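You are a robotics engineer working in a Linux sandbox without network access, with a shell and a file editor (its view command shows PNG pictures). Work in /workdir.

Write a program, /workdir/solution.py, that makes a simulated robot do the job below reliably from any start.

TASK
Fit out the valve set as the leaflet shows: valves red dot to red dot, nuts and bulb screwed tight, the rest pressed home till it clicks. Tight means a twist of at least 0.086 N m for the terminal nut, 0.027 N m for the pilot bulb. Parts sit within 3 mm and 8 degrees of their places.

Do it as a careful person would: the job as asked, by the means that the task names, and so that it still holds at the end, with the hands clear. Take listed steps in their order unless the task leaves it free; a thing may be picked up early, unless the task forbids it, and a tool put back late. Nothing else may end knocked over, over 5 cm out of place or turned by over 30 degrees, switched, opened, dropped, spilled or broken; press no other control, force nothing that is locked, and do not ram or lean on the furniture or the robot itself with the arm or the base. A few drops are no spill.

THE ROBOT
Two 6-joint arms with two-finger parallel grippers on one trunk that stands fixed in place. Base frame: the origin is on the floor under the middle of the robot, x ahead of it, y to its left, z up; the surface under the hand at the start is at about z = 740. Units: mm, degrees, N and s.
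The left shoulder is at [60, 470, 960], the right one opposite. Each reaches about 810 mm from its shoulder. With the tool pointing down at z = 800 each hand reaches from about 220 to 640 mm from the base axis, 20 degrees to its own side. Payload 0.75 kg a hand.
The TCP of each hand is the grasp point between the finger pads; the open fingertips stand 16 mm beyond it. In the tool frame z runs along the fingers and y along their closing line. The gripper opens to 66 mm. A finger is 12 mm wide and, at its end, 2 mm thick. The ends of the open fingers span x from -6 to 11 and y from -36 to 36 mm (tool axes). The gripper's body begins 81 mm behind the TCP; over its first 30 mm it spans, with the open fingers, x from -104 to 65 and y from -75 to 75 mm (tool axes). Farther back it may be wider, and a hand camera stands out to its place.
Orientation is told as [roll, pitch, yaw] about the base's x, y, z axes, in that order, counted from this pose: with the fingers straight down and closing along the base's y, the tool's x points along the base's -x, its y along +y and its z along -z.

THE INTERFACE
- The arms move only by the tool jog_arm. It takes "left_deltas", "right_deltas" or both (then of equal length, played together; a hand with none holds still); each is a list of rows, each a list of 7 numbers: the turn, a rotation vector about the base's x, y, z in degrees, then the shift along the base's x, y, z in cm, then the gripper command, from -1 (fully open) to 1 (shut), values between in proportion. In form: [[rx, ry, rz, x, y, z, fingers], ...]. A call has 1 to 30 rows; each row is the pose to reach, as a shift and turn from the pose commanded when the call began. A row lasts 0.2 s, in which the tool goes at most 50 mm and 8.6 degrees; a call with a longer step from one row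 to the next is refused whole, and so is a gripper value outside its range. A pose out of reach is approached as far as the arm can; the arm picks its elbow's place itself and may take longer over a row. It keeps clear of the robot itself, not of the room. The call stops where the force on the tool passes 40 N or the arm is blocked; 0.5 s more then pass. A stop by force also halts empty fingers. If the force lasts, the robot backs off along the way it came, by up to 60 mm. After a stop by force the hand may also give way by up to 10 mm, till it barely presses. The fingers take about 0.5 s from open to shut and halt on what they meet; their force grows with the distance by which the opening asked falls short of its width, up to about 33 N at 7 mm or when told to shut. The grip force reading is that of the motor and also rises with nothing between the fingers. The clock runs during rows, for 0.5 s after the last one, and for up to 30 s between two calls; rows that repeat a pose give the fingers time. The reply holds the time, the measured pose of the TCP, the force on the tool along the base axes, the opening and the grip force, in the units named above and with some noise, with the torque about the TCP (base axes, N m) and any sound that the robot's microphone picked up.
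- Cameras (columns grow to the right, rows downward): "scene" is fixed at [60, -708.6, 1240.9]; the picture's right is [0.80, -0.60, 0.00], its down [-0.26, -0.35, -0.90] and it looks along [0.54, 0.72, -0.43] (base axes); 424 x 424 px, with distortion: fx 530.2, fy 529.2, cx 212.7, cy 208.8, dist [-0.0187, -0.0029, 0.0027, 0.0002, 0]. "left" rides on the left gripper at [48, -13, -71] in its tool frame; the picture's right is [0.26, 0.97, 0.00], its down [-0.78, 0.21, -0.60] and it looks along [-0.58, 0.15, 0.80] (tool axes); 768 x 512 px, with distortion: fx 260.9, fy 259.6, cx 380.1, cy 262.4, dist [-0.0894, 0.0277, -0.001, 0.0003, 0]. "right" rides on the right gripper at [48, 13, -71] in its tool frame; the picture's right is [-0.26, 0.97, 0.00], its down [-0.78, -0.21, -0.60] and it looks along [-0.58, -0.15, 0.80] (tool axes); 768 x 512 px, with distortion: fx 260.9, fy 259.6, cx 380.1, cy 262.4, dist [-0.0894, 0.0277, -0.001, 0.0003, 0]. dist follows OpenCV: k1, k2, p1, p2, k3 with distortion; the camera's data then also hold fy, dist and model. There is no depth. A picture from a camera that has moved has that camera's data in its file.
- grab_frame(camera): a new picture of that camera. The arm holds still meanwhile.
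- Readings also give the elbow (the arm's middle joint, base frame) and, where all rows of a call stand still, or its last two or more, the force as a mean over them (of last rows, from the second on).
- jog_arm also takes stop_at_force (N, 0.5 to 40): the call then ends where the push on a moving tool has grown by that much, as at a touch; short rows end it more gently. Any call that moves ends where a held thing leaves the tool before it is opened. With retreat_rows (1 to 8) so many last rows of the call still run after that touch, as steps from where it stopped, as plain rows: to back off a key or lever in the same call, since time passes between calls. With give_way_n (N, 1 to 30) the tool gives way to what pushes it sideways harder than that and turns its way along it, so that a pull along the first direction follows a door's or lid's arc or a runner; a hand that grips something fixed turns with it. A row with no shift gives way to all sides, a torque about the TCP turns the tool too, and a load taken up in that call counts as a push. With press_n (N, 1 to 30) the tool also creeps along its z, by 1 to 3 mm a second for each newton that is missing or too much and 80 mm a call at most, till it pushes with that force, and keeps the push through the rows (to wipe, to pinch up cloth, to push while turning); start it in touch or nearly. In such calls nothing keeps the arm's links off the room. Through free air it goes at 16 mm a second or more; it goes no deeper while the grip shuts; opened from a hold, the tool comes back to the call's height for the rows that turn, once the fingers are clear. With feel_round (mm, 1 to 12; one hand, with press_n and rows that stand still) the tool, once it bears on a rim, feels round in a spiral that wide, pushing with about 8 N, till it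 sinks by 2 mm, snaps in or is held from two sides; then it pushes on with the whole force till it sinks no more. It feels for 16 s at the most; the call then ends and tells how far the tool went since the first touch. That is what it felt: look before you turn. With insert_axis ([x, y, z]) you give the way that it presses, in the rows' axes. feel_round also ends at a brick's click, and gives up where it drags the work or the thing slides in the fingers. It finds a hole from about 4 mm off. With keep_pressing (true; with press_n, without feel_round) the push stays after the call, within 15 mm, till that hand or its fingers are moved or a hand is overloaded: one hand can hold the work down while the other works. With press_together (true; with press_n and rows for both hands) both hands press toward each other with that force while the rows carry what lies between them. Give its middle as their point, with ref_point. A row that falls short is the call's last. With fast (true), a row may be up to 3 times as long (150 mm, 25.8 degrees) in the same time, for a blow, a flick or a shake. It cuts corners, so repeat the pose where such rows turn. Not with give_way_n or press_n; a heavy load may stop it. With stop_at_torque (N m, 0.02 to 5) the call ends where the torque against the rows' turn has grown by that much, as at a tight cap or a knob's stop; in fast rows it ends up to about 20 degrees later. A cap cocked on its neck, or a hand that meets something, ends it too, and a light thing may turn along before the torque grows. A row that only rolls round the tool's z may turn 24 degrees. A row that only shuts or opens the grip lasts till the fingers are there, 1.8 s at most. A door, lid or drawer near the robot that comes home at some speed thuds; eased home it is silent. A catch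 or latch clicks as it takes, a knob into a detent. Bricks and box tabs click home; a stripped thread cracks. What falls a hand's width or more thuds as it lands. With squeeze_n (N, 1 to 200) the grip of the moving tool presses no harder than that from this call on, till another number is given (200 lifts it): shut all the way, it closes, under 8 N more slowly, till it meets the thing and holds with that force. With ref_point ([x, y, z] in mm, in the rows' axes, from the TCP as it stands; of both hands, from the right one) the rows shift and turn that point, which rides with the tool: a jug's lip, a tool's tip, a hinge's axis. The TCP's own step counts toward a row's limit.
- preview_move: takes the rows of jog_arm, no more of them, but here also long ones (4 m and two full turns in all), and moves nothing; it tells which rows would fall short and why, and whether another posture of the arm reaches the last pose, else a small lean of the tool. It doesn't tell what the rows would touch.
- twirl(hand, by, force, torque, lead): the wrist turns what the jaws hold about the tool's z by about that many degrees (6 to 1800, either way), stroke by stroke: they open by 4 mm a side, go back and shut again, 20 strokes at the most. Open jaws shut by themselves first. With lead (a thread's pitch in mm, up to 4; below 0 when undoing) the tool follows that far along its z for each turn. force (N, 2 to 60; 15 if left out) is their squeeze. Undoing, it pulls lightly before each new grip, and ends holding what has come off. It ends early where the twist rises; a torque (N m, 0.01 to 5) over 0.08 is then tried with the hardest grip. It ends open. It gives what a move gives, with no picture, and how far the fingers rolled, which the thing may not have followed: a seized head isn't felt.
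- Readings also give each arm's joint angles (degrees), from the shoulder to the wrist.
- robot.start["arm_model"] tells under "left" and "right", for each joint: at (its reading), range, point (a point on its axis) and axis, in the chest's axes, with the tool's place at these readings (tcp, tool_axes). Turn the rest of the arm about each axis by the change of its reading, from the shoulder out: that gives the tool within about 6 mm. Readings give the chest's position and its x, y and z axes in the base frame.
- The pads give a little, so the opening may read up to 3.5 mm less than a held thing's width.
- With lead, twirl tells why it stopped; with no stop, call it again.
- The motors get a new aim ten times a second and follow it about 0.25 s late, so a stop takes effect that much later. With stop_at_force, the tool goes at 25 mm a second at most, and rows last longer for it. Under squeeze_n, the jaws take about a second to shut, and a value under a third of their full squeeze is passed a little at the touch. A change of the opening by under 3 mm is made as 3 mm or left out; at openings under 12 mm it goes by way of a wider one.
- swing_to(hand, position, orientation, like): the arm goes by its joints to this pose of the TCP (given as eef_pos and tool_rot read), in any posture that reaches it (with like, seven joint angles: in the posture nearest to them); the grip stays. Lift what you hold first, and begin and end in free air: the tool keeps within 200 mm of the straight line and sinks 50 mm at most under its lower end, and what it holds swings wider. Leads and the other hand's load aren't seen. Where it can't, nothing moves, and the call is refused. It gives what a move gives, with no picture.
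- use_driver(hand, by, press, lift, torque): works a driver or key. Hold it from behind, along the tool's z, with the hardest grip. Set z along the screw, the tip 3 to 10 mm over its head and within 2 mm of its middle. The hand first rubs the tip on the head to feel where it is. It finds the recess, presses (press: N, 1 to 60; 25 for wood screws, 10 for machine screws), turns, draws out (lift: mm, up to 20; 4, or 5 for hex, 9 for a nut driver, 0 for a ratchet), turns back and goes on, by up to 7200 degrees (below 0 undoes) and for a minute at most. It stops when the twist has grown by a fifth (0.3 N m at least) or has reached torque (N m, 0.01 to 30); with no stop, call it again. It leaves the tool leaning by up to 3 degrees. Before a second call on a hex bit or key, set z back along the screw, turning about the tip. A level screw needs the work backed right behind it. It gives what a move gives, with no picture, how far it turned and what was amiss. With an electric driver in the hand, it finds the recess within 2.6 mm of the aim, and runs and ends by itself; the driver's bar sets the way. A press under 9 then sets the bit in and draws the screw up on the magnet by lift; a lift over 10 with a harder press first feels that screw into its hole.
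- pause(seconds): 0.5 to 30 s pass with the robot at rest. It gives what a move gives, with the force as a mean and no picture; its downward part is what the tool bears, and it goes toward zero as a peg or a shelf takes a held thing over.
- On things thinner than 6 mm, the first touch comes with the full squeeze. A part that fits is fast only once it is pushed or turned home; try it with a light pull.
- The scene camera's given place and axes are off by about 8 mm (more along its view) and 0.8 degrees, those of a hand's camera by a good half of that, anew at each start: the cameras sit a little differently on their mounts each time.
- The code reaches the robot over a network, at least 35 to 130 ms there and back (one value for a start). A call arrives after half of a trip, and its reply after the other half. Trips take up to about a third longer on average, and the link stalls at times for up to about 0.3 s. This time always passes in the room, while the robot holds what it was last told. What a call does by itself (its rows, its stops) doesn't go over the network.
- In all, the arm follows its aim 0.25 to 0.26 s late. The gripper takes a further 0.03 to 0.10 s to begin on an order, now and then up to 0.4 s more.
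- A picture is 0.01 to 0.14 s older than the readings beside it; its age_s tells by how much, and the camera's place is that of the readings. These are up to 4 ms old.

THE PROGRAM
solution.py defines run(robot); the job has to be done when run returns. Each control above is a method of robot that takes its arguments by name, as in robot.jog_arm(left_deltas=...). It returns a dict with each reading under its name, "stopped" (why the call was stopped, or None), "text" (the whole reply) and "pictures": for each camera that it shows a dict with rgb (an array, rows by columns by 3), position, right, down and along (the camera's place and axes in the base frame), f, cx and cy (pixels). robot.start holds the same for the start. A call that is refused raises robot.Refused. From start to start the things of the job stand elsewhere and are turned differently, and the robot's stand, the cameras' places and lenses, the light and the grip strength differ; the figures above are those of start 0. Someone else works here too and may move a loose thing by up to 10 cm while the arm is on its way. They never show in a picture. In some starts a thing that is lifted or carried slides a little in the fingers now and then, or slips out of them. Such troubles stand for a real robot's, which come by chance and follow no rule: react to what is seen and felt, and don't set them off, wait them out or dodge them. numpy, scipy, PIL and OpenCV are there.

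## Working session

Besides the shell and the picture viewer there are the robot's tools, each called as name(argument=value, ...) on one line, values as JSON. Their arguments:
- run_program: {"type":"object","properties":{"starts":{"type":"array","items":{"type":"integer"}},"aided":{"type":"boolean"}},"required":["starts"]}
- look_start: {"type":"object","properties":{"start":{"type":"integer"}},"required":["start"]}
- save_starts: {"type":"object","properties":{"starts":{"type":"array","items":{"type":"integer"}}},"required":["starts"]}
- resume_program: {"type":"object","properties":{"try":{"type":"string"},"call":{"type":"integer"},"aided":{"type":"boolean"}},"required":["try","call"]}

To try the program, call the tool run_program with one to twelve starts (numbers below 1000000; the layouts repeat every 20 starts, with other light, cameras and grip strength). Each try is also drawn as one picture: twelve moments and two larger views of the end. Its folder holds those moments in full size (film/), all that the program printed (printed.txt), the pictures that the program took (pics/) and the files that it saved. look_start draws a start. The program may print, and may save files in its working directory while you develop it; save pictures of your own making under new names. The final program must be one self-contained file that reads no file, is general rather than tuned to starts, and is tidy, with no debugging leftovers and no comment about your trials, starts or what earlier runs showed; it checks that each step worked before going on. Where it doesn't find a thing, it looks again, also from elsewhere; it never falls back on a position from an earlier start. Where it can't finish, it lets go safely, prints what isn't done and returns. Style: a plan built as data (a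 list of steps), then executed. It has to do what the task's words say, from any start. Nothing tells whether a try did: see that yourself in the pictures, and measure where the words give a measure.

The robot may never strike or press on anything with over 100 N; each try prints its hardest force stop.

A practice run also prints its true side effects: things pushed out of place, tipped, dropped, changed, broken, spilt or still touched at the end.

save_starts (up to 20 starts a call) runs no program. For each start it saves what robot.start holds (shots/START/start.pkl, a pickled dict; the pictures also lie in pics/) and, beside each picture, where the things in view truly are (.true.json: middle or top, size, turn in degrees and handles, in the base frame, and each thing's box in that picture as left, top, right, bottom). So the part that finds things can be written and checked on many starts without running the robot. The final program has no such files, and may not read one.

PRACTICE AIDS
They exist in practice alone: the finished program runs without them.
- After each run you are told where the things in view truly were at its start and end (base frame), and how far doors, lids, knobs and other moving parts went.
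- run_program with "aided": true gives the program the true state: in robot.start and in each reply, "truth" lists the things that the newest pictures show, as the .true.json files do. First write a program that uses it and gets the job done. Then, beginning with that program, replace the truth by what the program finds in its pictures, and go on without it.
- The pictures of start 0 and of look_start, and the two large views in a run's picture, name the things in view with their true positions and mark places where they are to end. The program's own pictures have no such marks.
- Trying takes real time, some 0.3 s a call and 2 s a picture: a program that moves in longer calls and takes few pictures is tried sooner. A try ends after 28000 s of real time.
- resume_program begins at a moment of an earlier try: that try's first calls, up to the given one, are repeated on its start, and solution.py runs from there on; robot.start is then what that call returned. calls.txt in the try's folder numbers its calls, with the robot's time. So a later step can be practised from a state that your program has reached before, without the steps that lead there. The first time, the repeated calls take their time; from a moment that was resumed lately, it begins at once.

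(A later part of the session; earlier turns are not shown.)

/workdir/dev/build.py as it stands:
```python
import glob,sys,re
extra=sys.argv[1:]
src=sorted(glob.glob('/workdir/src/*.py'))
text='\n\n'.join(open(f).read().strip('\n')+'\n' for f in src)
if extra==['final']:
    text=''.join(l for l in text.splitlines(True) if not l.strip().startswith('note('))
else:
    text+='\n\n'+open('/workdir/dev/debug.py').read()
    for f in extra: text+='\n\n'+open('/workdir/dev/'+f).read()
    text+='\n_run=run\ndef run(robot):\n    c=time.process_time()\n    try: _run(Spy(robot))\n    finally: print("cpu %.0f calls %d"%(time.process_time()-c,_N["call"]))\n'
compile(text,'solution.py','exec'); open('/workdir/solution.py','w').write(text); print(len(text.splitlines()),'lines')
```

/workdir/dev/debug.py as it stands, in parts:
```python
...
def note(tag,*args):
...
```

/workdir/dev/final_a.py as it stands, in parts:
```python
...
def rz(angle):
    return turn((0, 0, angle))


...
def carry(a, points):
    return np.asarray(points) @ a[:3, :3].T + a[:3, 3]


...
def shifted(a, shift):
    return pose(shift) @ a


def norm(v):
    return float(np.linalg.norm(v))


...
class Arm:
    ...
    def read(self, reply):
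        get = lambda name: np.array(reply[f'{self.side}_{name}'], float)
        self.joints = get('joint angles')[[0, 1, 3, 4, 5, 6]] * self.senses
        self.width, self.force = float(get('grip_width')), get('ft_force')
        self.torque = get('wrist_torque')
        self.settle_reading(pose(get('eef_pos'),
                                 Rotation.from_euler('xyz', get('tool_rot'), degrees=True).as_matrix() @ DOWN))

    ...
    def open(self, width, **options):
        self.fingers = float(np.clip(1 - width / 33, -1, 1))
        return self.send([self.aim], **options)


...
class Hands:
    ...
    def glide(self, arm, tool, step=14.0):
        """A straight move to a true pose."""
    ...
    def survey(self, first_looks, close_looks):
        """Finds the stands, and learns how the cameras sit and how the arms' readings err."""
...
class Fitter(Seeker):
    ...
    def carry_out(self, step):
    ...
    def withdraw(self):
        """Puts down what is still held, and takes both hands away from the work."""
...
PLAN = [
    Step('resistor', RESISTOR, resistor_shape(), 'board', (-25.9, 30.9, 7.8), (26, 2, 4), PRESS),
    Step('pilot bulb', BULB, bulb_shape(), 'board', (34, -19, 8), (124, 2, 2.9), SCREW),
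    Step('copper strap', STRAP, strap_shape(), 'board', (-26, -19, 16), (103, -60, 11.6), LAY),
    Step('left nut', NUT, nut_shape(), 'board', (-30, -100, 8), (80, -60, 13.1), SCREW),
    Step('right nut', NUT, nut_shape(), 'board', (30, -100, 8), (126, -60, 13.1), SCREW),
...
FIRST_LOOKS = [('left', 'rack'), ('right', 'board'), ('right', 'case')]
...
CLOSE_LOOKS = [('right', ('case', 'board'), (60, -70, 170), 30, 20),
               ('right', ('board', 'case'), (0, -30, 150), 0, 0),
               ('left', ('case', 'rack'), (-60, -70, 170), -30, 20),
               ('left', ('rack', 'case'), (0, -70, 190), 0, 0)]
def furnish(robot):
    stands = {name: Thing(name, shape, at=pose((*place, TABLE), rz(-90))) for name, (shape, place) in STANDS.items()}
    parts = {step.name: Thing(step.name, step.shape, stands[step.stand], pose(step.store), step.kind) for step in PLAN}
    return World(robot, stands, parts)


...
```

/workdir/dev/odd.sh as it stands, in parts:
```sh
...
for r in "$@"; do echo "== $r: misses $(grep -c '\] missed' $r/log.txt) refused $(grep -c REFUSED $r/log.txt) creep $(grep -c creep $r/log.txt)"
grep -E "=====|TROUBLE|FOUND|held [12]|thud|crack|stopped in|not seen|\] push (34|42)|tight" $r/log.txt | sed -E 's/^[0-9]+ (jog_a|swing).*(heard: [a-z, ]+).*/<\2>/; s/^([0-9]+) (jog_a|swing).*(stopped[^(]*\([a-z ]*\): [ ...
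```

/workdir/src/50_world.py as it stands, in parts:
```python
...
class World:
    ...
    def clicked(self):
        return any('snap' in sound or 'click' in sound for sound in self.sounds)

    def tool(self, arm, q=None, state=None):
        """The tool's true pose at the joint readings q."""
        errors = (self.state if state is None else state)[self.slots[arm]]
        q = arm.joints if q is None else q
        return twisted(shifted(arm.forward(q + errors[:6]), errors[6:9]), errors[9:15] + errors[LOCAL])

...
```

View /workdir/runs/024_start507/film.png

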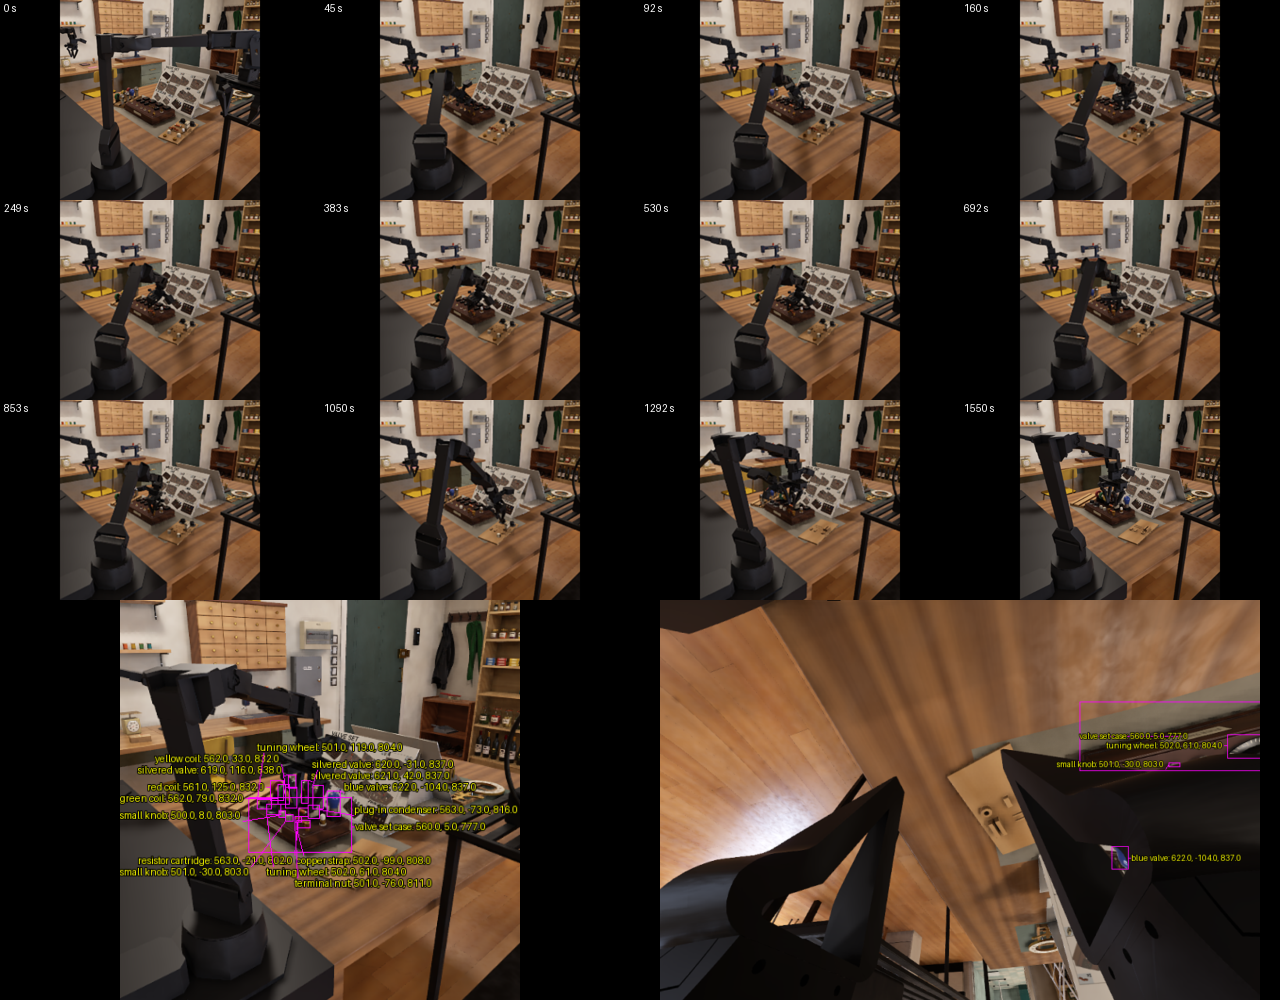

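```bash
cd /workdir; cat > dev/valvestat.py <<'E'
import re,glob,sys,numpy as np
num=lambda s:[float(x) for x in re.findall(r'-?\d+\.?\d*',s)]
for r in sorted(glob.glob(sys.argv[1])):
    t=open(r+'/log.txt').read()
    for sec in t.split('===== ')[1:]:
        name=sec.split('\n')[0]
        if 'valve' not in name: continue
        L=sec.splitlines(); g=[l for l in L if '] grasp' in l][-1].split()[2:5]
        P=[num(l.split('push ')[1]) for l in L if '] push ' in l]; end=[num(l.split('pushed')[1]) for l in L if '] pushed' in l]
        S=[num(l.split('SEATED')[1]) for l in L if 'SEATED' in l][-1]
        mid=np.array([S[0]+43*np.radians(S[4]),S[1]-43*np.radians(S[3])])
        print(r[-3:],name[:3],g[0][0],g[2][:-3],'n%d'%len(end),'F%d'%P[-1][0],'prev(%.1f %.1f z%.1f)'%(P[-2][2],P[-2][3],P[-2][1]),'steer(%.1f %.1f)'%tuple(P[-1][4:6]),'end(%.1f %.1f z%.1f)'%tuple(end[-1]),'seen mid(%.1f %.1f) %.1f tilt %.1f'%(*mid,np.hypot(*mid),np.hypot(S[3],S[4])))
E
python dev/valvestat.py 'runs/023_*'
```

```text
400 thi r 44 n1 F26 prev(0.8 -1.0 z4.5) steer(-1.4 0.1) end(-0.2 -1.6 z0.7) seen mid(1.1 -0.1) 1.1 tilt 3.1
400 sec l 52 n1 F22 prev(-0.0 0.5 z4.7) steer(-0.9 0.0) end(-0.1 0.9 z1.1) seen mid(-0.2 0.0) 0.2 tilt 1.4
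400 blu r 32 n1 F22 prev(0.9 -0.9 z4.7) steer(-0.7 0.1) end(-0.1 -1.4 z0.8) seen mid(0.4 0.6) 0.8 tilt 2.2
400 fir l 32 n1 F26 prev(0.7 0.9 z3.1) steer(-1.7 -0.0) end(-0.3 1.4 z-1.5) seen mid(-0.7 -0.6) 0.9 tilt 1.6
401 thi r 48 n1 F30 prev(-1.8 1.3 z3.1) steer(0.4 -0.6) end(-2.4 -2.2 z-6.9) seen mid(1.1 -0.5) 1.2 tilt 4.4
401 sec l 52 n1 F30 prev(0.3 1.1 z5.3) steer(0.0 -0.3) end(-0.3 1.7 z1.4) seen mid(-0.3 2.4) 2.4 tilt 2.6
401 blu r 36 n1 F22 prev(0.3 -1.2 z3.8) steer(-0.9 0.2) end(-0.3 -1.6 z0.1) seen mid(0.5 0.8) 0.9 tilt 2.0
401 fir l 40 n1 F30 prev(-0.5 0.9 z4.8) steer(-0.5 -0.1) end(-1.9 2.2 z1.7) seen mid(-1.1 -0.9) 1.4 tilt 2.7
402 thi r 16 n1 F30 prev(-1.7 0.5 z0.6) steer(-0.9 0.0) end(-2.5 -0.6 z-9.5) seen mid(0.6 -0.9) 1.0 tilt 3.8
402 sec r 28 n1 F30 prev(0.0 -1.1 z3.8) steer(-1.6 0.4) end(-1.9 -1.9 z-7.3) seen mid(1.2 -0.1) 1.2 tilt 0.9
402 blu r 4 n1 F26 prev(1.1 -0.1 z3.7) steer(-0.9 0.0) end(0.3 -0.3 z-0.6) seen mid(-0.1 1.0) 1.0 tilt 1.1
402 fir l 40 n1 F26 prev(0.7 1.2 z2.8) steer(-0.9 -0.5) end(-0.0 1.9 z0.2) seen mid(-0.3 1.2) 1.3 tilt 1.9
403 thi l 52 n2 F28 prev(-0.7 0.0 z2.2) steer(1.5 0.9) end(-1.5 -0.9 z-0.5) seen mid(0.6 0.1) 0.6 tilt 2.6
403 sec l 32 n1 F26 prev(0.8 1.8 z4.6) steer(-1.1 -1.0) end(0.4 2.1 z0.8) seen mid(-0.8 0.3) 0.8 tilt 2.0
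403 blu r 16 n1 F30 prev(-1.6 -1.6 z0.0) steer(-0.7 0.4) end(-1.1 -1.2 z-7.5) seen mid(1.0 0.2) 1.0 tilt 2.9
403 fir l 28 n1 F22 prev(0.3 1.1 z4.3) steer(-0.1 -0.3) end(-0.2 1.6 z0.1) seen mid(-0.5 0.0) 0.5 tilt 0.4
406 thi r 44 n1 F30 prev(0.4 -0.8 z3.9) steer(-0.1 0.1) end(0.1 -1.5 z0.7) seen mid(0.9 0.6) 1.1 tilt 2.8
406 sec l 48 n1 F30 prev(1.1 0.7 z4.2) steer(-1.5 0.0) end(0.2 1.0 z0.9) seen mid(-0.3 0.2) 0.3 tilt 2.0
406 blu r 32 n1 F30 prev(0.6 -1.8 z4.2) steer(-1.2 0.6) end(-0.0 -3.2 z0.2) seen mid(1.7 0.7) 1.9 tilt 3.2
406 fir l 28 n1 F22 prev(1.2 0.5 z4.1) steer(-1.7 0.0) end(0.2 1.3 z0.2) seen mid(-0.4 0.5) 0.6 tilt 1.9
408 thi r 40 n1 F30 prev(0.3 -0.9 z4.8) steer(-0.7 0.2) end(-1.3 -1.5 z0.8) seen mid(1.0 -0.5) 1.1 tilt 3.8
408 sec l 48 n1 F26 prev(-0.2 -0.9 z4.4) steer(-1.2 0.1) end(-2.3 -1.6 z0.7) seen mid(1.0 -1.0) 1.4 tilt 2.9
408 blu r 28 n1 F30 prev(-0.2 -2.0 z4.6) steer(-1.4 1.3) end(-0.8 -2.6 z0.9) seen mid(1.0 0.6) 1.1 tilt 2.5
408 fir l 32 n1 F30 prev(-0.8 1.1 z-0.2) steer(0.1 -0.6) end(-0.6 1.2 z-3.2) seen mid(-0.7 -0.5) 0.9 tilt 1.6
409 thi l 52 n1 F30 prev(0.8 1.2 z4.0) steer(-0.5 -0.8) end(-0.3 1.8 z0.4) seen mid(-0.7 1.1) 1.3 tilt 1.8
409 sec l 28 n1 F22 prev(1.5 0.9 z4.2) steer(-1.1 -0.1) end(0.6 1.9 z0.3) seen mid(-0.4 0.7) 0.8 tilt 1.2
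409 blu r 20 n1 F22 prev(0.6 -0.7 z3.4) steer(-0.5 0.0) end(-0.1 -0.8 z-0.3) seen mid(0.3 0.7) 0.8 tilt 2.4
409 fir l 20 n5 F22 prev(1.4 0.8 z3.8) steer(-2.0 -0.1) end(0.5 1.4 z-0.5) seen mid(-0.7 0.4) 0.8 tilt 1.3
411 thi r 44 n1 F26 prev(0.8 -0.5 z3.9) steer(-0.7 0.0) end(-0.3 -1.3 z0.3) seen mid(0.6 0.4) 0.7 tilt 2.5
411 sec l 44 n1 F30 prev(0.2 1.4 z5.0) steer(-0.9 -0.9) end(-0.7 1.6 z1.1) seen mid(-0.8 -0.4) 0.9 tilt 2.0
411 blu r 32 n1 F26 prev(0.7 -1.1 z4.0) steer(-0.1 0.7) end(0.3 -1.5 z0.3) seen mid(0.7 0.6) 0.9 tilt 2.0
411 fir l 32 n1 F26 prev(1.1 1.1 z4.3) steer(-1.4 -0.3) end(0.5 1.3 z0.7) seen mid(-0.6 0.6) 0.8 tilt 2.0
414 thi l 48 n1 F22 prev(0.8 0.9 z4.4) steer(-1.6 -0.1) end(0.3 0.7 z1.1) seen mid(-0.6 0.5) 0.8 tilt 2.5
414 sec l 28 n1 F22 prev(0.2 1.5 z4.2) steer(-0.1 -0.8) end(0.1 1.8 z0.9) seen mid(-0.9 0.6) 1.1 tilt 2.0
414 blu r 20 n1 F30 prev(0.2 0.5 z2.9) steer(-0.1 1.2) end(-2.2 0.1 z-7.3) seen mid(-0.4 -0.5) 0.7 tilt 3.4
414 fir l 20 n1 F22 prev(0.2 1.1 z3.2) steer(-1.5 -0.0) end(-0.8 1.7 z-0.3) seen mid(-1.1 -1.2) 1.7 tilt 1.5
417 thi r 48 n1 F22 prev(0.7 -0.7 z4.5) steer(-0.7 0.0) end(-0.3 -1.3 z0.9) seen mid(0.2 0.5) 0.5 tilt 2.3
417 sec l 44 n1 F30 prev(0.2 0.5 z3.4) steer(-0.4 -0.0) end(-0.8 1.0 z1.1) seen mid(-0.9 -0.6) 1.1 tilt 2.1
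417 blu r 40 n1 F30 prev(0.5 -2.4 z4.7) steer(-0.7 1.7) end(-0.8 -3.6 z-0.1) seen mid(1.4 -0.2) 1.4 tilt 3.5
417 fir l 32 n1 F26 prev(0.4 0.9 z3.2) steer(-1.4 -0.1) end(-0.6 1.6 z-0.4) seen mid(-0.9 -0.1) 0.9 tilt 1.0
418 thi l 52 n1 F22 prev(-0.1 0.5 z1.7) steer(-0.0 0.0) end(0.2 0.5 z-0.2) seen mid(-0.1 1.1) 1.1 tilt 0.5
418 sec l 28 n1 F22 prev(0.3 0.4 z4.4) steer(-0.9 0.0) end(-0.6 0.8 z0.9) seen mid(-0.2 0.5) 0.6 tilt 1.8
418 blu r 20 n1 F30 prev(1.2 -0.9 z4.7) steer(-0.7 0.6) end(0.4 -1.3 z-1.3) seen mid(0.1 1.3) 1.3 tilt 1.0
418 fir l 16 n2 F28 prev(0.6 -1.6 z2.4) steer(1.8 0.0) end(0.1 -0.8 z0.2) seen mid(0.2 0.6) 0.6 tilt 1.7
419 thi l 48 n1 F30 prev(0.5 0.7 z3.9) steer(-2.4 0.0) end(-0.8 1.1 z0.0) seen mid(-0.7 0.4) 0.8 tilt 2.6
419 sec l 24 n2 F28 prev(0.6 0.6 z1.6) steer(1.2 -1.2) end(1.5 -0.3 z-0.1) seen mid(-1.0 -0.5) 1.1 tilt 4.2
419 blu r 20 n1 F26 prev(0.9 -1.3 z4.4) steer(-2.0 0.0) end(0.5 -1.9 z0.8) seen mid(-0.0 2.0) 2.0 tilt 0.8
419 fir l 16 n1 F30 prev(-0.0 1.8 z0.6) steer(-1.4 -0.5) end(-0.5 1.9 z-0.5) seen mid(-1.6 -0.6) 1.7 tilt 1.6
```

```bash
cd /workdir; ls dev | tr '\n' ' '; sed -n 41,80p dev/debug.py | cut -c1-220; cat dev/x_drop.py | cut -c1-200 | head -40; f=$(ls shots/*/*true.json shots/*/pics/*true.json 2>/dev/null | head -1); head -c 600 $f
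```

```text
ba.py ba2.json ba2.py board1.pkl brief.sh build.py case1.pkl case2.pkl case3.pkl debug.py depthstat.py err1.pkl final_a.py finds.py geo.py jaw1.pkl jaw2.pkl kin.py kin0.py lib.py lib2.py models.py mont.py odd.sh ov.py plot.py pushes.py rack1.pkl rect.py sights.py src_ctx4 src_ctx5 src_ctx6 src_ctx7 src_ctx8 steps.sh sub.py t024.txt t1.py t10.py t11.py t12.py t13.py t14.py t15.py t16.py t17.py t18.py t19.py t2.py t20.py t21.py t22.py t23.py t24.py t25.py t26.py t3.py t30.py t31.py t32.py t4.py t5.py t6.py t7.py t8.py t9.py truthfit.py valvestat.py x1.py x2.py x3.py x4.py x4a.py x5.py x6.py x7.py x_base.py x_drop.py x_seek.py x_valves.py                 extra=[l for l in r['text'].split('\n') if l and not l.startswith(('left_','right_','time','chest','left joints','right joints','truth'))]
                opt={a:b for a,b in kw.items() if a not in('hand','left_deltas','right_deltas','position','orientation','like')}
                print('%d %s %s%s t%.1f'%(_N['call'],name[:5],k[0],len(kw.get(k+'_deltas',[])) or '',r['time']),r[k+'_eef_pos'],'F',r[k+'_ft_force'],'T',r[k+'_wrist_torque'],'w',r[k+'_grip_width'],r[k+'_grasp_force'],opt
            return r
        return call
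def snapshot(W,full=False):
    name=lambda p: None if p is None else getattr(p,'side',None) or p.name
    d=dict(call=_N['call'],state=W.state.copy(),arms={s:dict(mount=a.mount,told_mount=a.told_mount,aim=a.aim,joints=a.joints,width=a.width,fingers=a.fingers,held=name(a.held),last=W.last_look.get(a),offsets=list(a.offset
           things={t.name:(name(t.parent),t.at) for t in [*W.stands.values(),*W.parts.values()]})
    if full: d['variance']=W.variance.copy()
    return d
def restore(W,d):
    get=lambda n: None if n is None else {**W.arms,**W.stands,**W.parts}[n]
    W.state=d['state'].copy()
    if 'variance' in d: W.variance=d['variance'].copy()
    for s,v in d['arms'].items():
        a=W.arms[s]; a.mount,a.told_mount,a.aim,a.joints,a.width,a.fingers,a.held=[v[k] for k in('mount','told_mount','aim','joints','width','fingers')]+[get(v['held'])]
        W.mount_fits[a]=[Fit(inverse(a.mount),np.eye(6)*100,.8,100,10)]
        a.offsets=list(v.get('offsets',[]))
        if v['last'] is not None: W.last_look[a]=v['last']
    for n,(p,at) in d['things'].items(): get(n).parent,get(n).at=get(p),at
if _LOG is not sys.stdout:
    _fit_part=Hands.fit_part
    def _spy_fit(self,arm,picture,part,*spreads):
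        r=_fit_part(self,arm,picture,part,*spreads)
        with open('snaps.pkl','ab') as f: pickle.dump(dict(snapshot(self.world),side=arm.side,part=part.name,result=r,prior=spreads[0],why=sys._getframe(1).f_code.co_name,pic=_N.get('pics',0)),f)
        return r
    Hands.fit_part=_spy_fit
def begin(robot,resume=None):
    """resume=(run,step name)"""
    if resume:
        d=pickle.load(open('/workdir/runs/%s/step_%s.pkl'%resume,'rb')); robot.start=dict(robot.start,pictures=pickle.load(open('/workdir/shots/0/start.pkl','rb'))['pictures'])
    F=Fitter(furnish(robot),PLAN)
    if resume: restore(F.world,d); _N['call']=d['call']
    else: F.survey(FIRST_LOOKS,CLOSE_LOOKS)
    return F
def mark(F,st):
    note('=====',st.name); pickle.dump(snapshot(F.world,True),open('step_%s.pkl'%st.name,'wb'))
def run(robot):
    F=Fitter(furnish(robot),PLAN); F.survey(FIRST_LOOKS,CLOSE_LOOKS); W=F.world
    rng=np.random.default_rng(int(abs(robot.start['left_eef_pos'][0])*10))
    dropped={'right nut','right knob','left wheel'}; rise=F.rise
    def bad_rise(arm,height):
        if height==28 and arm.held and arm.held.name not in dropped:
            dropped.add(arm.held.name); rise(arm,20); p=arm.held
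            arm.held=None; arm.open(p.kind.width+4); rise(arm,8); arm.open(0); note('DROPPED',p,arm.width)
            raise Trouble('dropped on purpose')
        rise(arm,height)
    F.rise=bad_rise
    for st in PLAN:
        if st.name not in ('resistor','pilot bulb','left knob','right nut','right knob','left wheel'): continue
        if 'screw' in st.actions: st=replace(st,actions=('fetch','insert','lay'))
        note('=====',st.name,F)
        try:
            if st.name in ('right nut','right knob','left wheel'):
                p=W.parts[st.name]; keep=p.parent,p.at; src=W.pose(p); ob=F.planner.obstacles(p)
                ring=np.array([(38*np.cos(a),38*np.sin(a),4) for a in np.arange(12)*np.pi/6]+[(0,0,4)])
                for _ in range(500):
                    to=src[:3,3]+rz(rng.uniform(0,360))[:,0]*rng.uniform(30,100); to[2]=TABLE
                    if ob.distance(to+ring)>1 and abs(to[1])<420 and to[0]<680: break
                else: to=None
                g=to is not None and F.planner.grasp(p,src,pose(to))
                if g:
                    F.pick(p,g); F.set_down(g.arm,None,pose(to)); print('   moved',st.name,'to',W.pose(p)[:3,3].round(),'by %.0f'%norm(to-src[:3,3])); p.parent,p.at=keep; p.lost=False
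            F.carry_out(st)
        except Trouble as t:
            print('FAILED',st.name,t); F.get_clear()
            if F.arm.held: break
    F.withdraw()
{"time_s": 0.0, "things": [{"name": "valve set case", "centre": [566.0, -2.0, 777.0], "size": [308.0, 198.0, 75.0], "yaw": -86.0, "tilt": 0, "foot_top_z": [740.0, 815.0], "box": [143, 196, 384, 366]}, {"name": "copper strap", "centre": [503.0, -246.0, 760.0], "size": [62.0, 16.0, 9.0], "yaw": -94.0, "tilt": 0, "foot_top_z": [756.0, 765.0], "box": [35, 188, 98, 212]}, {"name": "silvered valve", "centre": [473.0, 233.0, 791.0], "size": [41.0, 41.0, 87.0], "yaw": -85.0, "tilt": 0, "foot_top_z": [748.0, 835.0], "box": [432, 272, 469, 328]}, {"name": "silvered valve", "centre": [600.0, 244.0, 791.0
```

```bash
cd /workdir; cat dev/x_valves.py dev/x_base.py | cut -c1-200 | head -30; grep "===== third" runs/023_start40[1238]/log.txt; awk '/===== third valve/{p=1} /===== second/{p=0} p' runs/023_start401/log.txt | tail -32 | cut -c1-170
```

```text
def run(robot):
    fitter=Fitter(furnish(robot),PLAN); fitter.survey(FIRST_LOOKS,CLOSE_LOOKS)
    for st in PLAN:
        if not any(k in st.name for k in ('valve','coil','wheel')): continue
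        note('=====',st.name,fitter)
        try: fitter.carry_out(st)
        except Trouble as t: print('FAILED',st.name,t); break
    fitter.withdraw()
import numpy as np, json, cv2, pickle, os, time
from scipy.spatial.transform import Rotation as Rot
np.set_printoptions(precision=2,suppress=True,linewidth=200)
DOWN=np.diag([-1.,1,-1])
def rpy2R(r): return Rot.from_euler('xyz',r,degrees=True).as_matrix()@DOWN
def R2rpy(R): return Rot.from_matrix(R@DOWN).as_euler('xyz',degrees=True)
def Rz(a): return Rot.from_euler('z',a,degrees=True).as_matrix()
def Ry(a): return Rot.from_euler('y',a,degrees=True).as_matrix()
def Rx(a): return Rot.from_euler('x',a,degrees=True).as_matrix()
SH={'left':np.array([60,470,960.]),'right':np.array([60,-470,960.])}
def reach(side,p,R): return np.linalg.norm(p-199.75*R[:,2]-SH[side])
def lean(az,tilt,yaw=None):
    yaw=az if yaw is None else yaw
    return Rz(az)@Ry(-tilt)@Rz(yaw-az)@DOWN
def azim(side,p): return np.degrees(np.arctan2(p[1]-SH[side][1],p[0]-SH[side][0]))
LOG=[]
class Arm:
    def __init__(s,robot,side):
        s.robot=robot; s.side=side; s.last=robot.start
        s.p=np.array(robot.start[side+'_eef_pos']); s.R=rpy2R(robot.start[side+'_tool_rot']); s.g=-1.; s.quiet=False
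    def meas(s):
        return np.array(s.last[s.side+'_eef_pos']), rpy2R(s.last[s.side+'_tool_rot'])
runs/023_start401/log.txt:  [960] ===== third valve
runs/023_start402/log.txt:  [785] ===== third valve
runs/023_start403/log.txt:  [767] ===== third valve
runs/023_start408/log.txt:  [833] ===== third valve
  [1000] glide err [-0.7  -0.62 -1.8 ] rot [0.05 0.36 0.01] q [ 37.38  53.61  51.02 -10.55  30.38  17.44] e [-0.34  0.65  1.14  0.58  0.1  -0.53]
  [1000] FOOT 14.00 [-0.46 -0.04 12.18] probe [0. 0.] drift [-0.69 -0.51  0.  ]
1001 jog_a r3 t1373.0 [635.2, -53.9, 873.5] F [-5.4, -3.6, 1.8] T [-0.05, 0.03, -0.02] w 38.4 32.5   
  [1001] glide err [-0.23 -0.09  0.61] rot [0.04 0.03 0.17] q [ 37.39  53.82  50.97 -10.8   29.96  17.44] e [-0.32  0.53  1.04  0.47  0.06 -0.67]
  [1001] FOOT 10.50 [ 0.68  0.51 11.11] probe [0. 0.] drift [-0.96 -0.54  0.  ]
1002 jog_a r3 t1374.2 [636.2, -54.2, 870.5] F [-6.9, -6.0, 3.1] T [-0.02, -0.09, 0.07] w 38.4 32.6   
  [1002] glide err [ 0.72 -0.34  1.12] rot [-0.14 -0.14  0.22] q [ 37.36  54.21  50.84 -11.15  29.68  17.54] e [-0.35  0.65  0.58  0.31  0.21 -0.79]
  [1002] FOOT 7.00 [1.85 0.03 8.12] probe [0. 0.] drift [-0.96 -0.54  0.  ]
1003 jog_a r3 t1375.3 [636.7, -54.1, 870.0] F [1.6, 0.1, 4.2] T [-0.1, 0.11, -0.01] w 38.4 33.1   
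  [1003] glide err [ 1.16 -0.13  4.14] rot [ 0.11 -0.42  0.05] q [ 37.38  54.22  51.1  -11.68  29.1   18.24] e [-0.33  0.39  0.17 -0.02  0.04 -0.32]
  [1003] FOOT 3.50 [2.64 0.55 7.67] probe [0. 0.] drift [-0.96 -0.54  0.  ]
  [1003] push 10 7.66 [2.18 0.42] steer [0. 0.] [1.6 0.1 4.2]
1004 jog_a r3 t1376.5 [635.2, -54.7, 868.3] F [5.7, 3.7, 10.6] T [-0.04, -0.04, 0.01] w 38.4 32.5   
  [1004] push 14 5.96 [ 0.7  -0.24] steer [-0.74  0.  ] [ 5.7  3.7 10.6]
1005 jog_a r3 t1377.6 [634.5, -54.4, 867.3] F [3.9, 2.9, 15.2] T [-0.08, 0.0, -0.04] w 38.1 33.0   
  [1005] push 18 4.93 [-0.03  0.09] steer [-0.74  0.  ] [ 3.9  2.9 15.2]
1006 jog_a r3 t1379.0 [632.7, -53.1, 865.7] F [2.3, 1.4, 19.8] T [-0.07, -0.22, 0.02] w 37.9 31.5   
  [1006] push 22 3.33 [-1.86  1.34] steer [-0.74  0.  ] [ 2.3  1.4 19.8]
1007 jog_a r3 t1380.1 [632.8, -53.2, 865.5] F [1.5, 1.3, 23.2] T [-0.03, -0.09, 0.04] w 37.8 31.1   
  [1007] push 26 3.13 [-1.79  1.27] steer [-0.16 -0.32] [ 1.5  1.3 23.2]
1008 jog_a r3 t1381.3 [632.3, -53.6, 864.3] F [5.7, 5.0, 26.3] T [0.0, -0.01, 0.03] w 37.7 31.0   
  [1008] push 30 1.93 [-2.27  0.88] steer [ 0.38 -0.6 ] [ 5.7  5.  26.3]
1009 jog_a r3 t1383.0 [632.2, -56.6, 855.5] F [3.4, 3.9, 26.9] T [0.0, 0.08, 0.26] w 36.0 32.8   ['heard: snap']
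  [1009] pushed [-2.41 -2.19 -6.94]
1010 jog_a r4 t1384.4 [631.7, -56.3, 855.8] F [-3.5, -3.4, -3.7] T [0.02, -0.01, 0.06] w 36.0 32.7   
1011 jog_a r2 t1385.4 [631.7, -56.3, 855.7] F [2.4, 1.3, -1.1] T [0.16, 0.01, 0.1] w 36.0 32.8   
1012 jog_a r1 t1386.3 [631.2, -56.4, 855.0] F [-1.8, -2.9, 0.0] T [0.04, -0.02, 0.05] w 51.0 0.2   
1013 jog_a r4 t1387.7 [629.7, -55.4, 885.4] F [3.4, 4.7, -1.8] T [-0.05, 0.03, -0.03] w 51.0 0.0   
  [1013] glide err [-1.13  0.44  0.39] rot [0.04 0.24 0.2 ] q [37.55 52.48 50.31 -9.6  33.81 16.15] e [ 0.04  2.3   1.01  0.46  0.1  -0.26]
  [1014] track case sup 0.62 n 426 [ 0.02 -0.24  0.17 -0.06  0.02  0.03]
  [1014] part third valve sup 0.55 n 165 score 12.90 [-0.03  2.59  1.12  4.18  1.49  1.76]
  [1014] SEATED [-0.03  2.59  1.12  4.18  1.49  1.76]
```

```bash
cd /workdir; cat > dev/x_tilt.py <<'E'
def tell(F,robot,st,tag):
    robot.grab_frame(camera=F.arm.side); T=robot.truth; T=T['things'] if isinstance(T,dict) else T
    seat=F.seat(st); mid=carry(seat,(0,0,43.5))
    v=min((t for t in T if 'valve' in t['name'] and 'case' not in t['name'] and 'rack' not in t['name']),key=lambda t:norm(np.array(t['centre'])-mid))
    c=[t for t in T if 'case' in t['name']][0]
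    off=rz(-c['yaw'])@(np.array(v['centre'])-c['centre'])-np.r_[st.seat[:2],0]
    note('TRUE',st.name,tag,off,'tilt',v['tilt'],'c',v['centre'],v['foot_top_z'],'case',c['centre'][:2],c['yaw'])
def run(robot):
    F=Fitter(furnish(robot),PLAN); F.survey(FIRST_LOOKS,CLOSE_LOOKS); W=F.world
    push=F.push
    def spy(arm,tool,point,forces):
        tell(F,robot,st,'before')
        push(arm,tool,point,forces); tell(F,robot,st,'pushed %s'%W.clicked())
        if arm.held and W.clicked():
            here=W.tool(arm)
            for d in ((0,3,0),(0,-3,0),(0,0,0)):
                F.glide(arm,shifted(here,d)); note('at',(W.tool(arm)-here)[:3,3],arm.force); tell(F,robot,st,'wiggle %s'%(d,))
    F.push=spy
    for st in PLAN[-4:]:
        note('=====',st.name,F)
        try: F.carry_out(st); tell(F,robot,st,'end')
        except Trouble as t: print('FAILED',st.name,t); break
    F.withdraw()
E
python dev/build.py x_tilt.py
```

```text
2166 lines
```

run_program(starts=[507,513,512], aided=true)

```text
start 507: the program ran to its end; ended at 232 s after 225 calls; force stops 0; side effects: none; picture: runs/025_start507/film.png
truly, at the start (base frame, mm): valve set case middle [562.0, 6.0, 777.0], turned -89.0 degrees; copper strap middle [523.0, -273.0, 760.0], turned -75.0 degrees; silvered valve middle [541.0, 249.0, 791.0], turned -66.0 degrees; silvered valve middle [658.0, 301.0, 791.0], turned -66.0 degrees; silvered valve middle [483.0, 222.0, 791.0], turned -66.0 degrees; blue valve middle [599.0, 275.0, 791.0], turned -66.0 degrees; red coil middle [615.0, 345.0, 787.0], turned -66.0 degrees; green coil middle [478.0, 284.0, 787.0], turned -66.0 degrees; yellow coil middle [546.0, 315.0, 787.0], turned -66.0 degrees; plug-in condenser middle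 [586.0, -315.0, 773.0], turned -75.0 degrees; resistor cartridge middle [571.0, -260.0, 754.0], turned -75.0 degrees; tuning wheel middle [632.0, -239.0, 758.0], turned -75.0 degrees; tuning wheel middle [648.0, -297.0, 758.0], turned -75.0 degrees; small knob middle [483.0, -279.0, 756.0], turned -75.0 degrees; small knob middle [499.0, -337.0, 756.0], turned -75.0 degrees; terminal nut middle [444.0, -290.0, 753.0], turned -75.0 degrees
truly, at the end (base frame, mm): valve set case middle [562.0, 6.0, 777.0], turned -89.0 degrees; copper strap middle [523.0, -273.0, 760.0], turned -75.0 degrees; silvered valve middle [623.0, 44.0, 837.0], turned -89.0 degrees; silvered valve middle [620.0, 117.0, 837.0], turned -90.0 degrees; silvered valve middle [623.0, -30.0, 837.0], turned -89.0 degrees; blue valve middle [625.0, -102.0, 837.0], turned -88.0 degrees; red coil middle [614.0, 347.0, 787.0], turned -66.0 degrees; green coil middle [477.0, 286.0, 787.0], turned -66.0 degrees; yellow coil middle [545.0, 316.0, 787.0], turned -66.0 degrees; plug-in condenser middle [586.0, -315.0, 773.0], turned -75.0 degrees; resistor cartridge middle [571.0, -260.0, 754.0], turned -75.0 degrees; tuning wheel middle [632.0, -239.0, 758.0], turned -75.0 degrees; tuning wheel middle [648.0, -297.0, 758.0], turned -75.0 degrees; small knob middle [483.0, -279.0, 756.0], turned -75.0 degrees; small knob middle [499.0, -337.0, 756.0], turned -75.0 degrees; terminal nut middle [444.0, -290.0, 753.0], turned -75.0 degrees
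cpu 16 calls 224

start 513: the program ran to its end; ended at 218 s after 216 calls; force stops 0; side effects: none; picture: runs/025_start513/film.png
truly, at the start (base frame, mm): valve set case middle [524.0, 8.0, 777.0], turned -87.0 degrees; copper strap middle [447.0, -240.0, 760.0], turned -99.0 degrees; silvered valve middle [399.0, 235.0, 791.0], turned -91.0 degrees; silvered valve middle [527.0, 234.0, 791.0], turned -91.0 degrees; silvered valve middle [335.0, 235.0, 791.0], turned -91.0 degrees; blue valve middle [463.0, 234.0, 791.0], turned -91.0 degrees; red coil middle [506.0, 292.0, 787.0], turned -91.0 degrees; green coil middle [356.0, 293.0, 787.0], turned -91.0 degrees; yellow coil middle [431.0, 292.0, 787.0], turned -91.0 degrees; plug-in condenser middle [488.0, -305.0, 773.0], turned -99.0 degrees; resistor cartridge middle [496.0, -248.0, 754.0], turned -99.0 degrees; tuning wheel middle [560.0, -253.0, 758.0], turned -99.0 degrees; tuning wheel middle [551.0, -313.0, 758.0], turned -99.0 degrees; small knob middle [408.0, -230.0, 756.0], turned -99.0 degrees; small knob middle [399.0, -290.0, 756.0], turned -99.0 degrees; terminal nut middle [368.0, -224.0, 753.0], turned -99.0 degrees
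truly, at the end (base frame, mm): valve set case middle [524.0, 8.0, 777.0], turned -87.0 degrees; copper strap middle [447.0, -240.0, 760.0], turned -99.0 degrees; silvered valve middle [583.0, 48.0, 837.0], turned -85.0 degrees; silvered valve middle [578.0, 120.0, 837.0], turned -87.0 degrees; silvered valve middle [587.0, -24.0, 837.0], turned -87.0 degrees; blue valve middle [590.0, -96.0, 837.0], turned -87.0 degrees; red coil middle [506.0, 292.0, 787.0], turned -91.0 degrees; green coil middle [356.0, 293.0, 787.0], turned -91.0 degrees; yellow coil middle [431.0, 293.0, 787.0], turned -91.0 degrees; plug-in condenser middle [488.0, -305.0, 773.0], turned -99.0 degrees; resistor cartridge middle [496.0, -248.0, 754.0], turned -99.0 degrees; tuning wheel middle [560.0, -253.0, 758.0], turned -99.0 degrees; tuning wheel middle [551.0, -313.0, 758.0], turned -99.0 degrees; small knob middle [408.0, -230.0, 756.0], turned -99.0 degrees; small knob middle [399.0, -290.0, 756.0], turned -99.0 degrees; terminal nut middle [368.0, -224.0, 753.0], turned -99.0 degrees
cpu 17 calls 215

start 512: the program ran to its end; ended at 222 s after 220 calls; force stops 0; side effects: none; picture: runs/025_start512/film.png
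truly, at the start (base frame, mm): valve set case middle [557.0, 2.0, 777.0], turned -92.0 degrees; copper strap middle [471.0, -245.0, 760.0], turned -86.0 degrees; silvered valve middle [457.0, 229.0, 791.0], turned -78.0 degrees; silvered valve middle [582.0, 256.0, 791.0], turned -78.0 degrees; silvered valve middle [395.0, 215.0, 791.0], turned -78.0 degrees; blue valve middle [520.0, 242.0, 791.0], turned -78.0 degrees; red coil middle [549.0, 308.0, 787.0], turned -78.0 degrees; green coil middle [403.0, 276.0, 787.0], turned -78.0 degrees; yellow coil middle [476.0, 292.0, 787.0], turned -78.0 degrees; plug-in condenser middle [524.0, -300.0, 773.0], turned -86.0 degrees; resistor cartridge middle [520.0, -242.0, 754.0], turned -86.0 degrees; tuning wheel middle [584.0, -234.0, 758.0], turned -86.0 degrees; tuning wheel middle [588.0, -294.0, 758.0], turned -86.0 degrees; small knob middle [431.0, -244.0, 756.0], turned -86.0 degrees; small knob middle [434.0, -304.0, 756.0], turned -86.0 degrees; terminal nut middle [390.0, -246.0, 753.0], turned -86.0 degrees
truly, at the end (base frame, mm): valve set case middle [557.0, 2.0, 777.0], turned -92.0 degrees; copper strap middle [471.0, -245.0, 760.0], turned -86.0 degrees; silvered valve middle [618.0, 36.0, 837.0], turned -91.0 degrees; silvered valve middle [620.0, 109.0, 837.0], turned -92.0 degrees; silvered valve middle [616.0, -36.0, 837.0], turned -91.0 degrees; blue valve middle [614.0, -109.0, 837.0], turned -91.0 degrees; red coil middle [549.0, 309.0, 787.0], turned -78.0 degrees; green coil middle [402.0, 277.0, 787.0], turned -78.0 degrees; yellow coil middle [476.0, 293.0, 787.0], turned -78.0 degrees; plug-in condenser middle [524.0, -300.0, 773.0], turned -86.0 degrees; resistor cartridge middle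 [520.0, -242.0, 754.0], turned -86.0 degrees; tuning wheel middle [584.0, -234.0, 758.0], turned -86.0 degrees; tuning wheel middle [588.0, -294.0, 758.0], turned -86.0 degrees; small knob middle [431.0, -244.0, 756.0], turned -86.0 degrees; small knob middle [434.0, -304.0, 756.0], turned -86.0 degrees; terminal nut middle [390.0, -246.0, 753.0], turned -86.0 degrees
cpu 16 calls 219
```

```bash
cd /workdir; cp dev/final_a.py solution.py; for s in 507 513; do grep -E "TRUE|\] at |pushed \[" runs/025_start$s/log.txt | sed -E 's/ +/ /g; s/valve //; s/case.*//' | cut -c1-130; done
```

```text
 [60] TRUE third before [ 0.09 2.08 67. ] tilt 1 c [625.0, -29.0, 844.0] [800.0, 887.0] 
 [64] pushed [-0.54 -1.56 0.85]
 [66] TRUE third pushed True [ 1.06 0.06 60. ] tilt 4 c [623.0, -30.0, 837.0] [792.0, 882.0] 
 [67] at [ 0.96 0.96 -0.16] [-9.4 -8.3 2.7]
 [68] TRUE third wiggle (0, 3, 0) [ 0.06 0.08 60. ] tilt 2 c [623.0, -29.0, 837.0] [793.0, 882.0] 
 [69] at [-0.79 -0.38 0.01] [14. 11.9 -3.4]
 [70] TRUE third wiggle (0, -3, 0) [ 1.04 -0.94 60. ] tilt 4 c [622.0, -30.0, 837.0] [792.0, 883.0] 
 [71] at [-0.09 0.12 0.01] [-10.3 -7.6 3.8]
 [72] TRUE third wiggle (0, 0, 0) [ 1.06 0.06 60. ] tilt 4 c [623.0, -30.0, 837.0] [792.0, 883.0] 
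 [77] TRUE third end [ 1.06 0.06 60. ] tilt 4 c [623.0, -30.0, 837.0] [792.0, 882.0] 
 [101] TRUE second before [-0.91 2.35 66. ] tilt 1 c [624.0, 44.0, 843.0] [800.0, 887.0] 
 [105] pushed [-0.43 0.65 0.46]
 [107] TRUE second pushed True [-0.95 0.35 60. ] tilt 2 c [622.0, 44.0, 837.0] [793.0, 881.0] 
 [108] at [-0.11 0.85 0.21] [ 11.9 -10.8 -3.9]
 [109] TRUE second wiggle (0, 3, 0) [-0.95 0.35 60. ] tilt 2 c [622.0, 44.0, 837.0] [792.0, 882.0] 
 [110] at [-0.52 0.07 -0.01] [-7.8 7.2 1.4]
 [111] TRUE second wiggle (0, -3, 0) [-0.95 0.35 60. ] tilt 2 c [622.0, 44.0, 837.0] [792.0, 882.0] 
 [112] at [ 0.71 -0.51 -0.11] [ 2.9 -0.8 2.7]
 [113] TRUE second wiggle (0, 0, 0) [-0.93 1.35 60. ] tilt 1 c [623.0, 44.0, 837.0] [793.0, 881.0] 
 [118] TRUE second end [-0.93 1.35 60. ] tilt 1 c [623.0, 44.0, 837.0] [793.0, 881.0] 
 [164] TRUE blue before [-0.88 2.84 67. ] tilt 0 c [627.0, -100.0, 844.0] [800.0, 888.0] 
 [169] pushed [-0.42 -2.24 0.56]
 [171] TRUE blue pushed True [ 1.08 0.81 60. ] tilt 3 c [625.0, -102.0, 837.0] [792.0, 882.0] 
 [172] at [-0.03 0.12 0.46] [-7.5 -6.1 0.8]
 [173] TRUE blue wiggle (0, 3, 0) [ 0.08 0.82 60. ] tilt 3 c [625.0, -101.0, 837.0] [792.0, 882.0] 
 [174] at [-0.46 -0.62 0.43] [12.1 9.5 -3.4]
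 [175] TRUE blue wiggle (0, -3, 0) [ 1.08 0.81 60. ] tilt 3 c [625.0, -102.0, 837.0] [792.0, 882.0] 
 [176] at [-0.09 -0.38 0.42] [-7.4 -6.5 1.4]
 [177] TRUE blue wiggle (0, 0, 0) [ 1.08 0.81 60. ] tilt 3 c [625.0, -102.0, 837.0] [792.0, 882.0] 
 [182] TRUE blue end [ 1.08 0.81 60. ] tilt 3 c [625.0, -102.0, 837.0] [792.0, 882.0] 
 [203] TRUE first before [ 0.05 0.59 67. ] tilt 1 c [621.0, 115.0, 844.0] [800.0, 887.0] 
 [208] pushed [-0.8 1.9 0.15]
 [210] TRUE first pushed True [-1.97 -0.37 60. ] tilt 4 c [620.0, 117.0, 837.0] [792.0, 883.0] 
 [211] at [ 0.05 0.28 -0.01] [11.8 -8.4 -2.3]
 [212] TRUE first wiggle (0, 3, 0) [-1.97 -0.37 60. ] tilt 4 c [620.0, 117.0, 837.0] [792.0, 883.0] 
 [213] at [ 0.15 -0.31 0.07] [-9.8 7. 2.3]
 [214] TRUE first wiggle (0, -3, 0) [-1.97 -0.37 60. ] tilt 3 c [620.0, 117.0, 837.0] [792.0, 882.0] 
 [215] at [0.28 0.3 0.18] [ 9.6 -6.7 -0.1]
 [216] TRUE first wiggle (0, 0, 0) [-1.97 -0.37 60. ] tilt 4 c [620.0, 117.0, 837.0] [792.0, 883.0] 
 [221] TRUE first end [-1.97 -0.37 60. ] tilt 4 c [620.0, 117.0, 837.0] [792.0, 883.0] 
 [38] TRUE third before [-0.64 2.94 67. ] tilt 2 c [589.0, -24.0, 844.0] [800.0, 888.0] 
 [42] pushed [-1.36 0.23 0.31]
 [44] TRUE third pushed True [-0.75 0.94 60. ] tilt 2 c [587.0, -24.0, 837.0] [793.0, 881.0] 
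 [45] at [0.07 0.59 0.17] [ 7.4 -9.4 -2.4]
 [46] TRUE third wiggle (0, 3, 0) [-1.75 0.99 60. ] tilt 2 c [587.0, -23.0, 837.0] [792.0, 881.0] 
 [47] at [ 0.77 -0.76 0.03] [-8.6 9. 1.9]
 [48] TRUE third wiggle (0, -3, 0) [-0.75 0.94 60. ] tilt 1 c [587.0, -24.0, 837.0] [793.0, 881.0] 
 [49] at [ 1. -0.75 0.2 ] [ 7.8 -7.3 -4. ]
 [50] TRUE third wiggle (0, 0, 0) [-0.75 0.94 60. ] tilt 1 c [587.0, -24.0, 837.0] [793.0, 881.0] 
 [55] TRUE third end [-0.75 0.94 60. ] tilt 1 c [587.0, -24.0, 837.0] [793.0, 881.0] 
 [77] TRUE second before [ 0.14 0.66 67. ] tilt 1 c [583.0, 47.0, 844.0] [800.0, 888.0] 
 [82] pushed [ 0.51 1.52 -0.12]
 [84] TRUE second pushed True [-0.86 0.71 60. ] tilt 1 c [583.0, 48.0, 837.0] [793.0, 881.0] 
 [85] at [-0.09 0.33 0.11] [10.3 -8. -2.9]
 [86] TRUE second wiggle (0, 3, 0) [-0.86 0.71 60. ] tilt 2 c [583.0, 48.0, 837.0] [793.0, 881.0] 
 [87] at [ 0.32 -0.9 0.29] [-9.8 6.8 2.2]
 [88] TRUE second wiggle (0, -3, 0) [-0.86 0.71 60. ] tilt 1 c [583.0, 48.0, 837.0] [793.0, 881.0] 
 [89] at [ 0.1 -0.63 0.44] [10. -6.9 -3.3]
 [90] TRUE second wiggle (0, 0, 0) [-0.86 0.71 60. ] tilt 1 c [583.0, 48.0, 837.0] [793.0, 881.0] 
 [95] TRUE second end [-0.86 0.71 60. ] tilt 1 c [583.0, 48.0, 837.0] [793.0, 881.0] 
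 [142] TRUE blue before [-1.53 3.21 66. ] tilt 2 c [593.0, -95.0, 843.0] [798.0, 887.0] 
 [147] pushed [-3.87 -2.45 -6.08]
 [149] TRUE blue pushed False [ 0.21 -1.88 62. ] tilt 6 c [588.0, -97.0, 839.0] [793.0, 885.0] 
 [164] TRUE blue before [ 0.21 -1.88 62. ] tilt 5 c [588.0, -97.0, 839.0] [794.0, 885.0] 
 [167] pushed [-0.86 -0.3 0.24]
 [169] TRUE blue pushed True [-0.69 0.17 60. ] tilt 3 c [590.0, -96.0, 837.0] [793.0, 882.0] 
 [172] TRUE blue end [-0.69 0.17 60. ] tilt 3 c [590.0, -96.0, 837.0] [793.0, 882.0] 
 [194] TRUE first before [-0.97 0.49 67. ] tilt 1 c [579.0, 120.0, 844.0] [800.0, 888.0] 
 [199] pushed [-0.26 0.99 -3.03]
 [201] TRUE first pushed True [-1.02 -0.51 60. ] tilt 3 c [578.0, 120.0, 837.0] [792.0, 882.0] 
 [202] at [-0.31 0.22 0.24] [10.8 -8.6 -1.8]
 [203] TRUE first wiggle (0, 3, 0) [-2.02 -0.46 60. ] tilt 3 c [578.0, 121.0, 837.0] [792.0, 882.0] 
 [204] at [-0.34 -0.17 0.13] [-6.3 4.8 -0.9]
 [205] TRUE first wiggle (0, -3, 0) [-1.02 -0.51 60. ] tilt 3 c [578.0, 120.0, 837.0] [792.0, 882.0] 
 [206] at [-0.24 -0.17 0.13] [ 0.9 -0.1 -0.4]
 [207] TRUE first wiggle (0, 0, 0) [-1.02 -0.51 60. ] tilt 3 c [578.0, 120.0, 837.0] [792.0, 882.0] 
 [212] TRUE first end [-1.02 -0.51 60. ] tilt 3 c [578.0, 120.0, 837.0] [792.0, 882.0] 
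```

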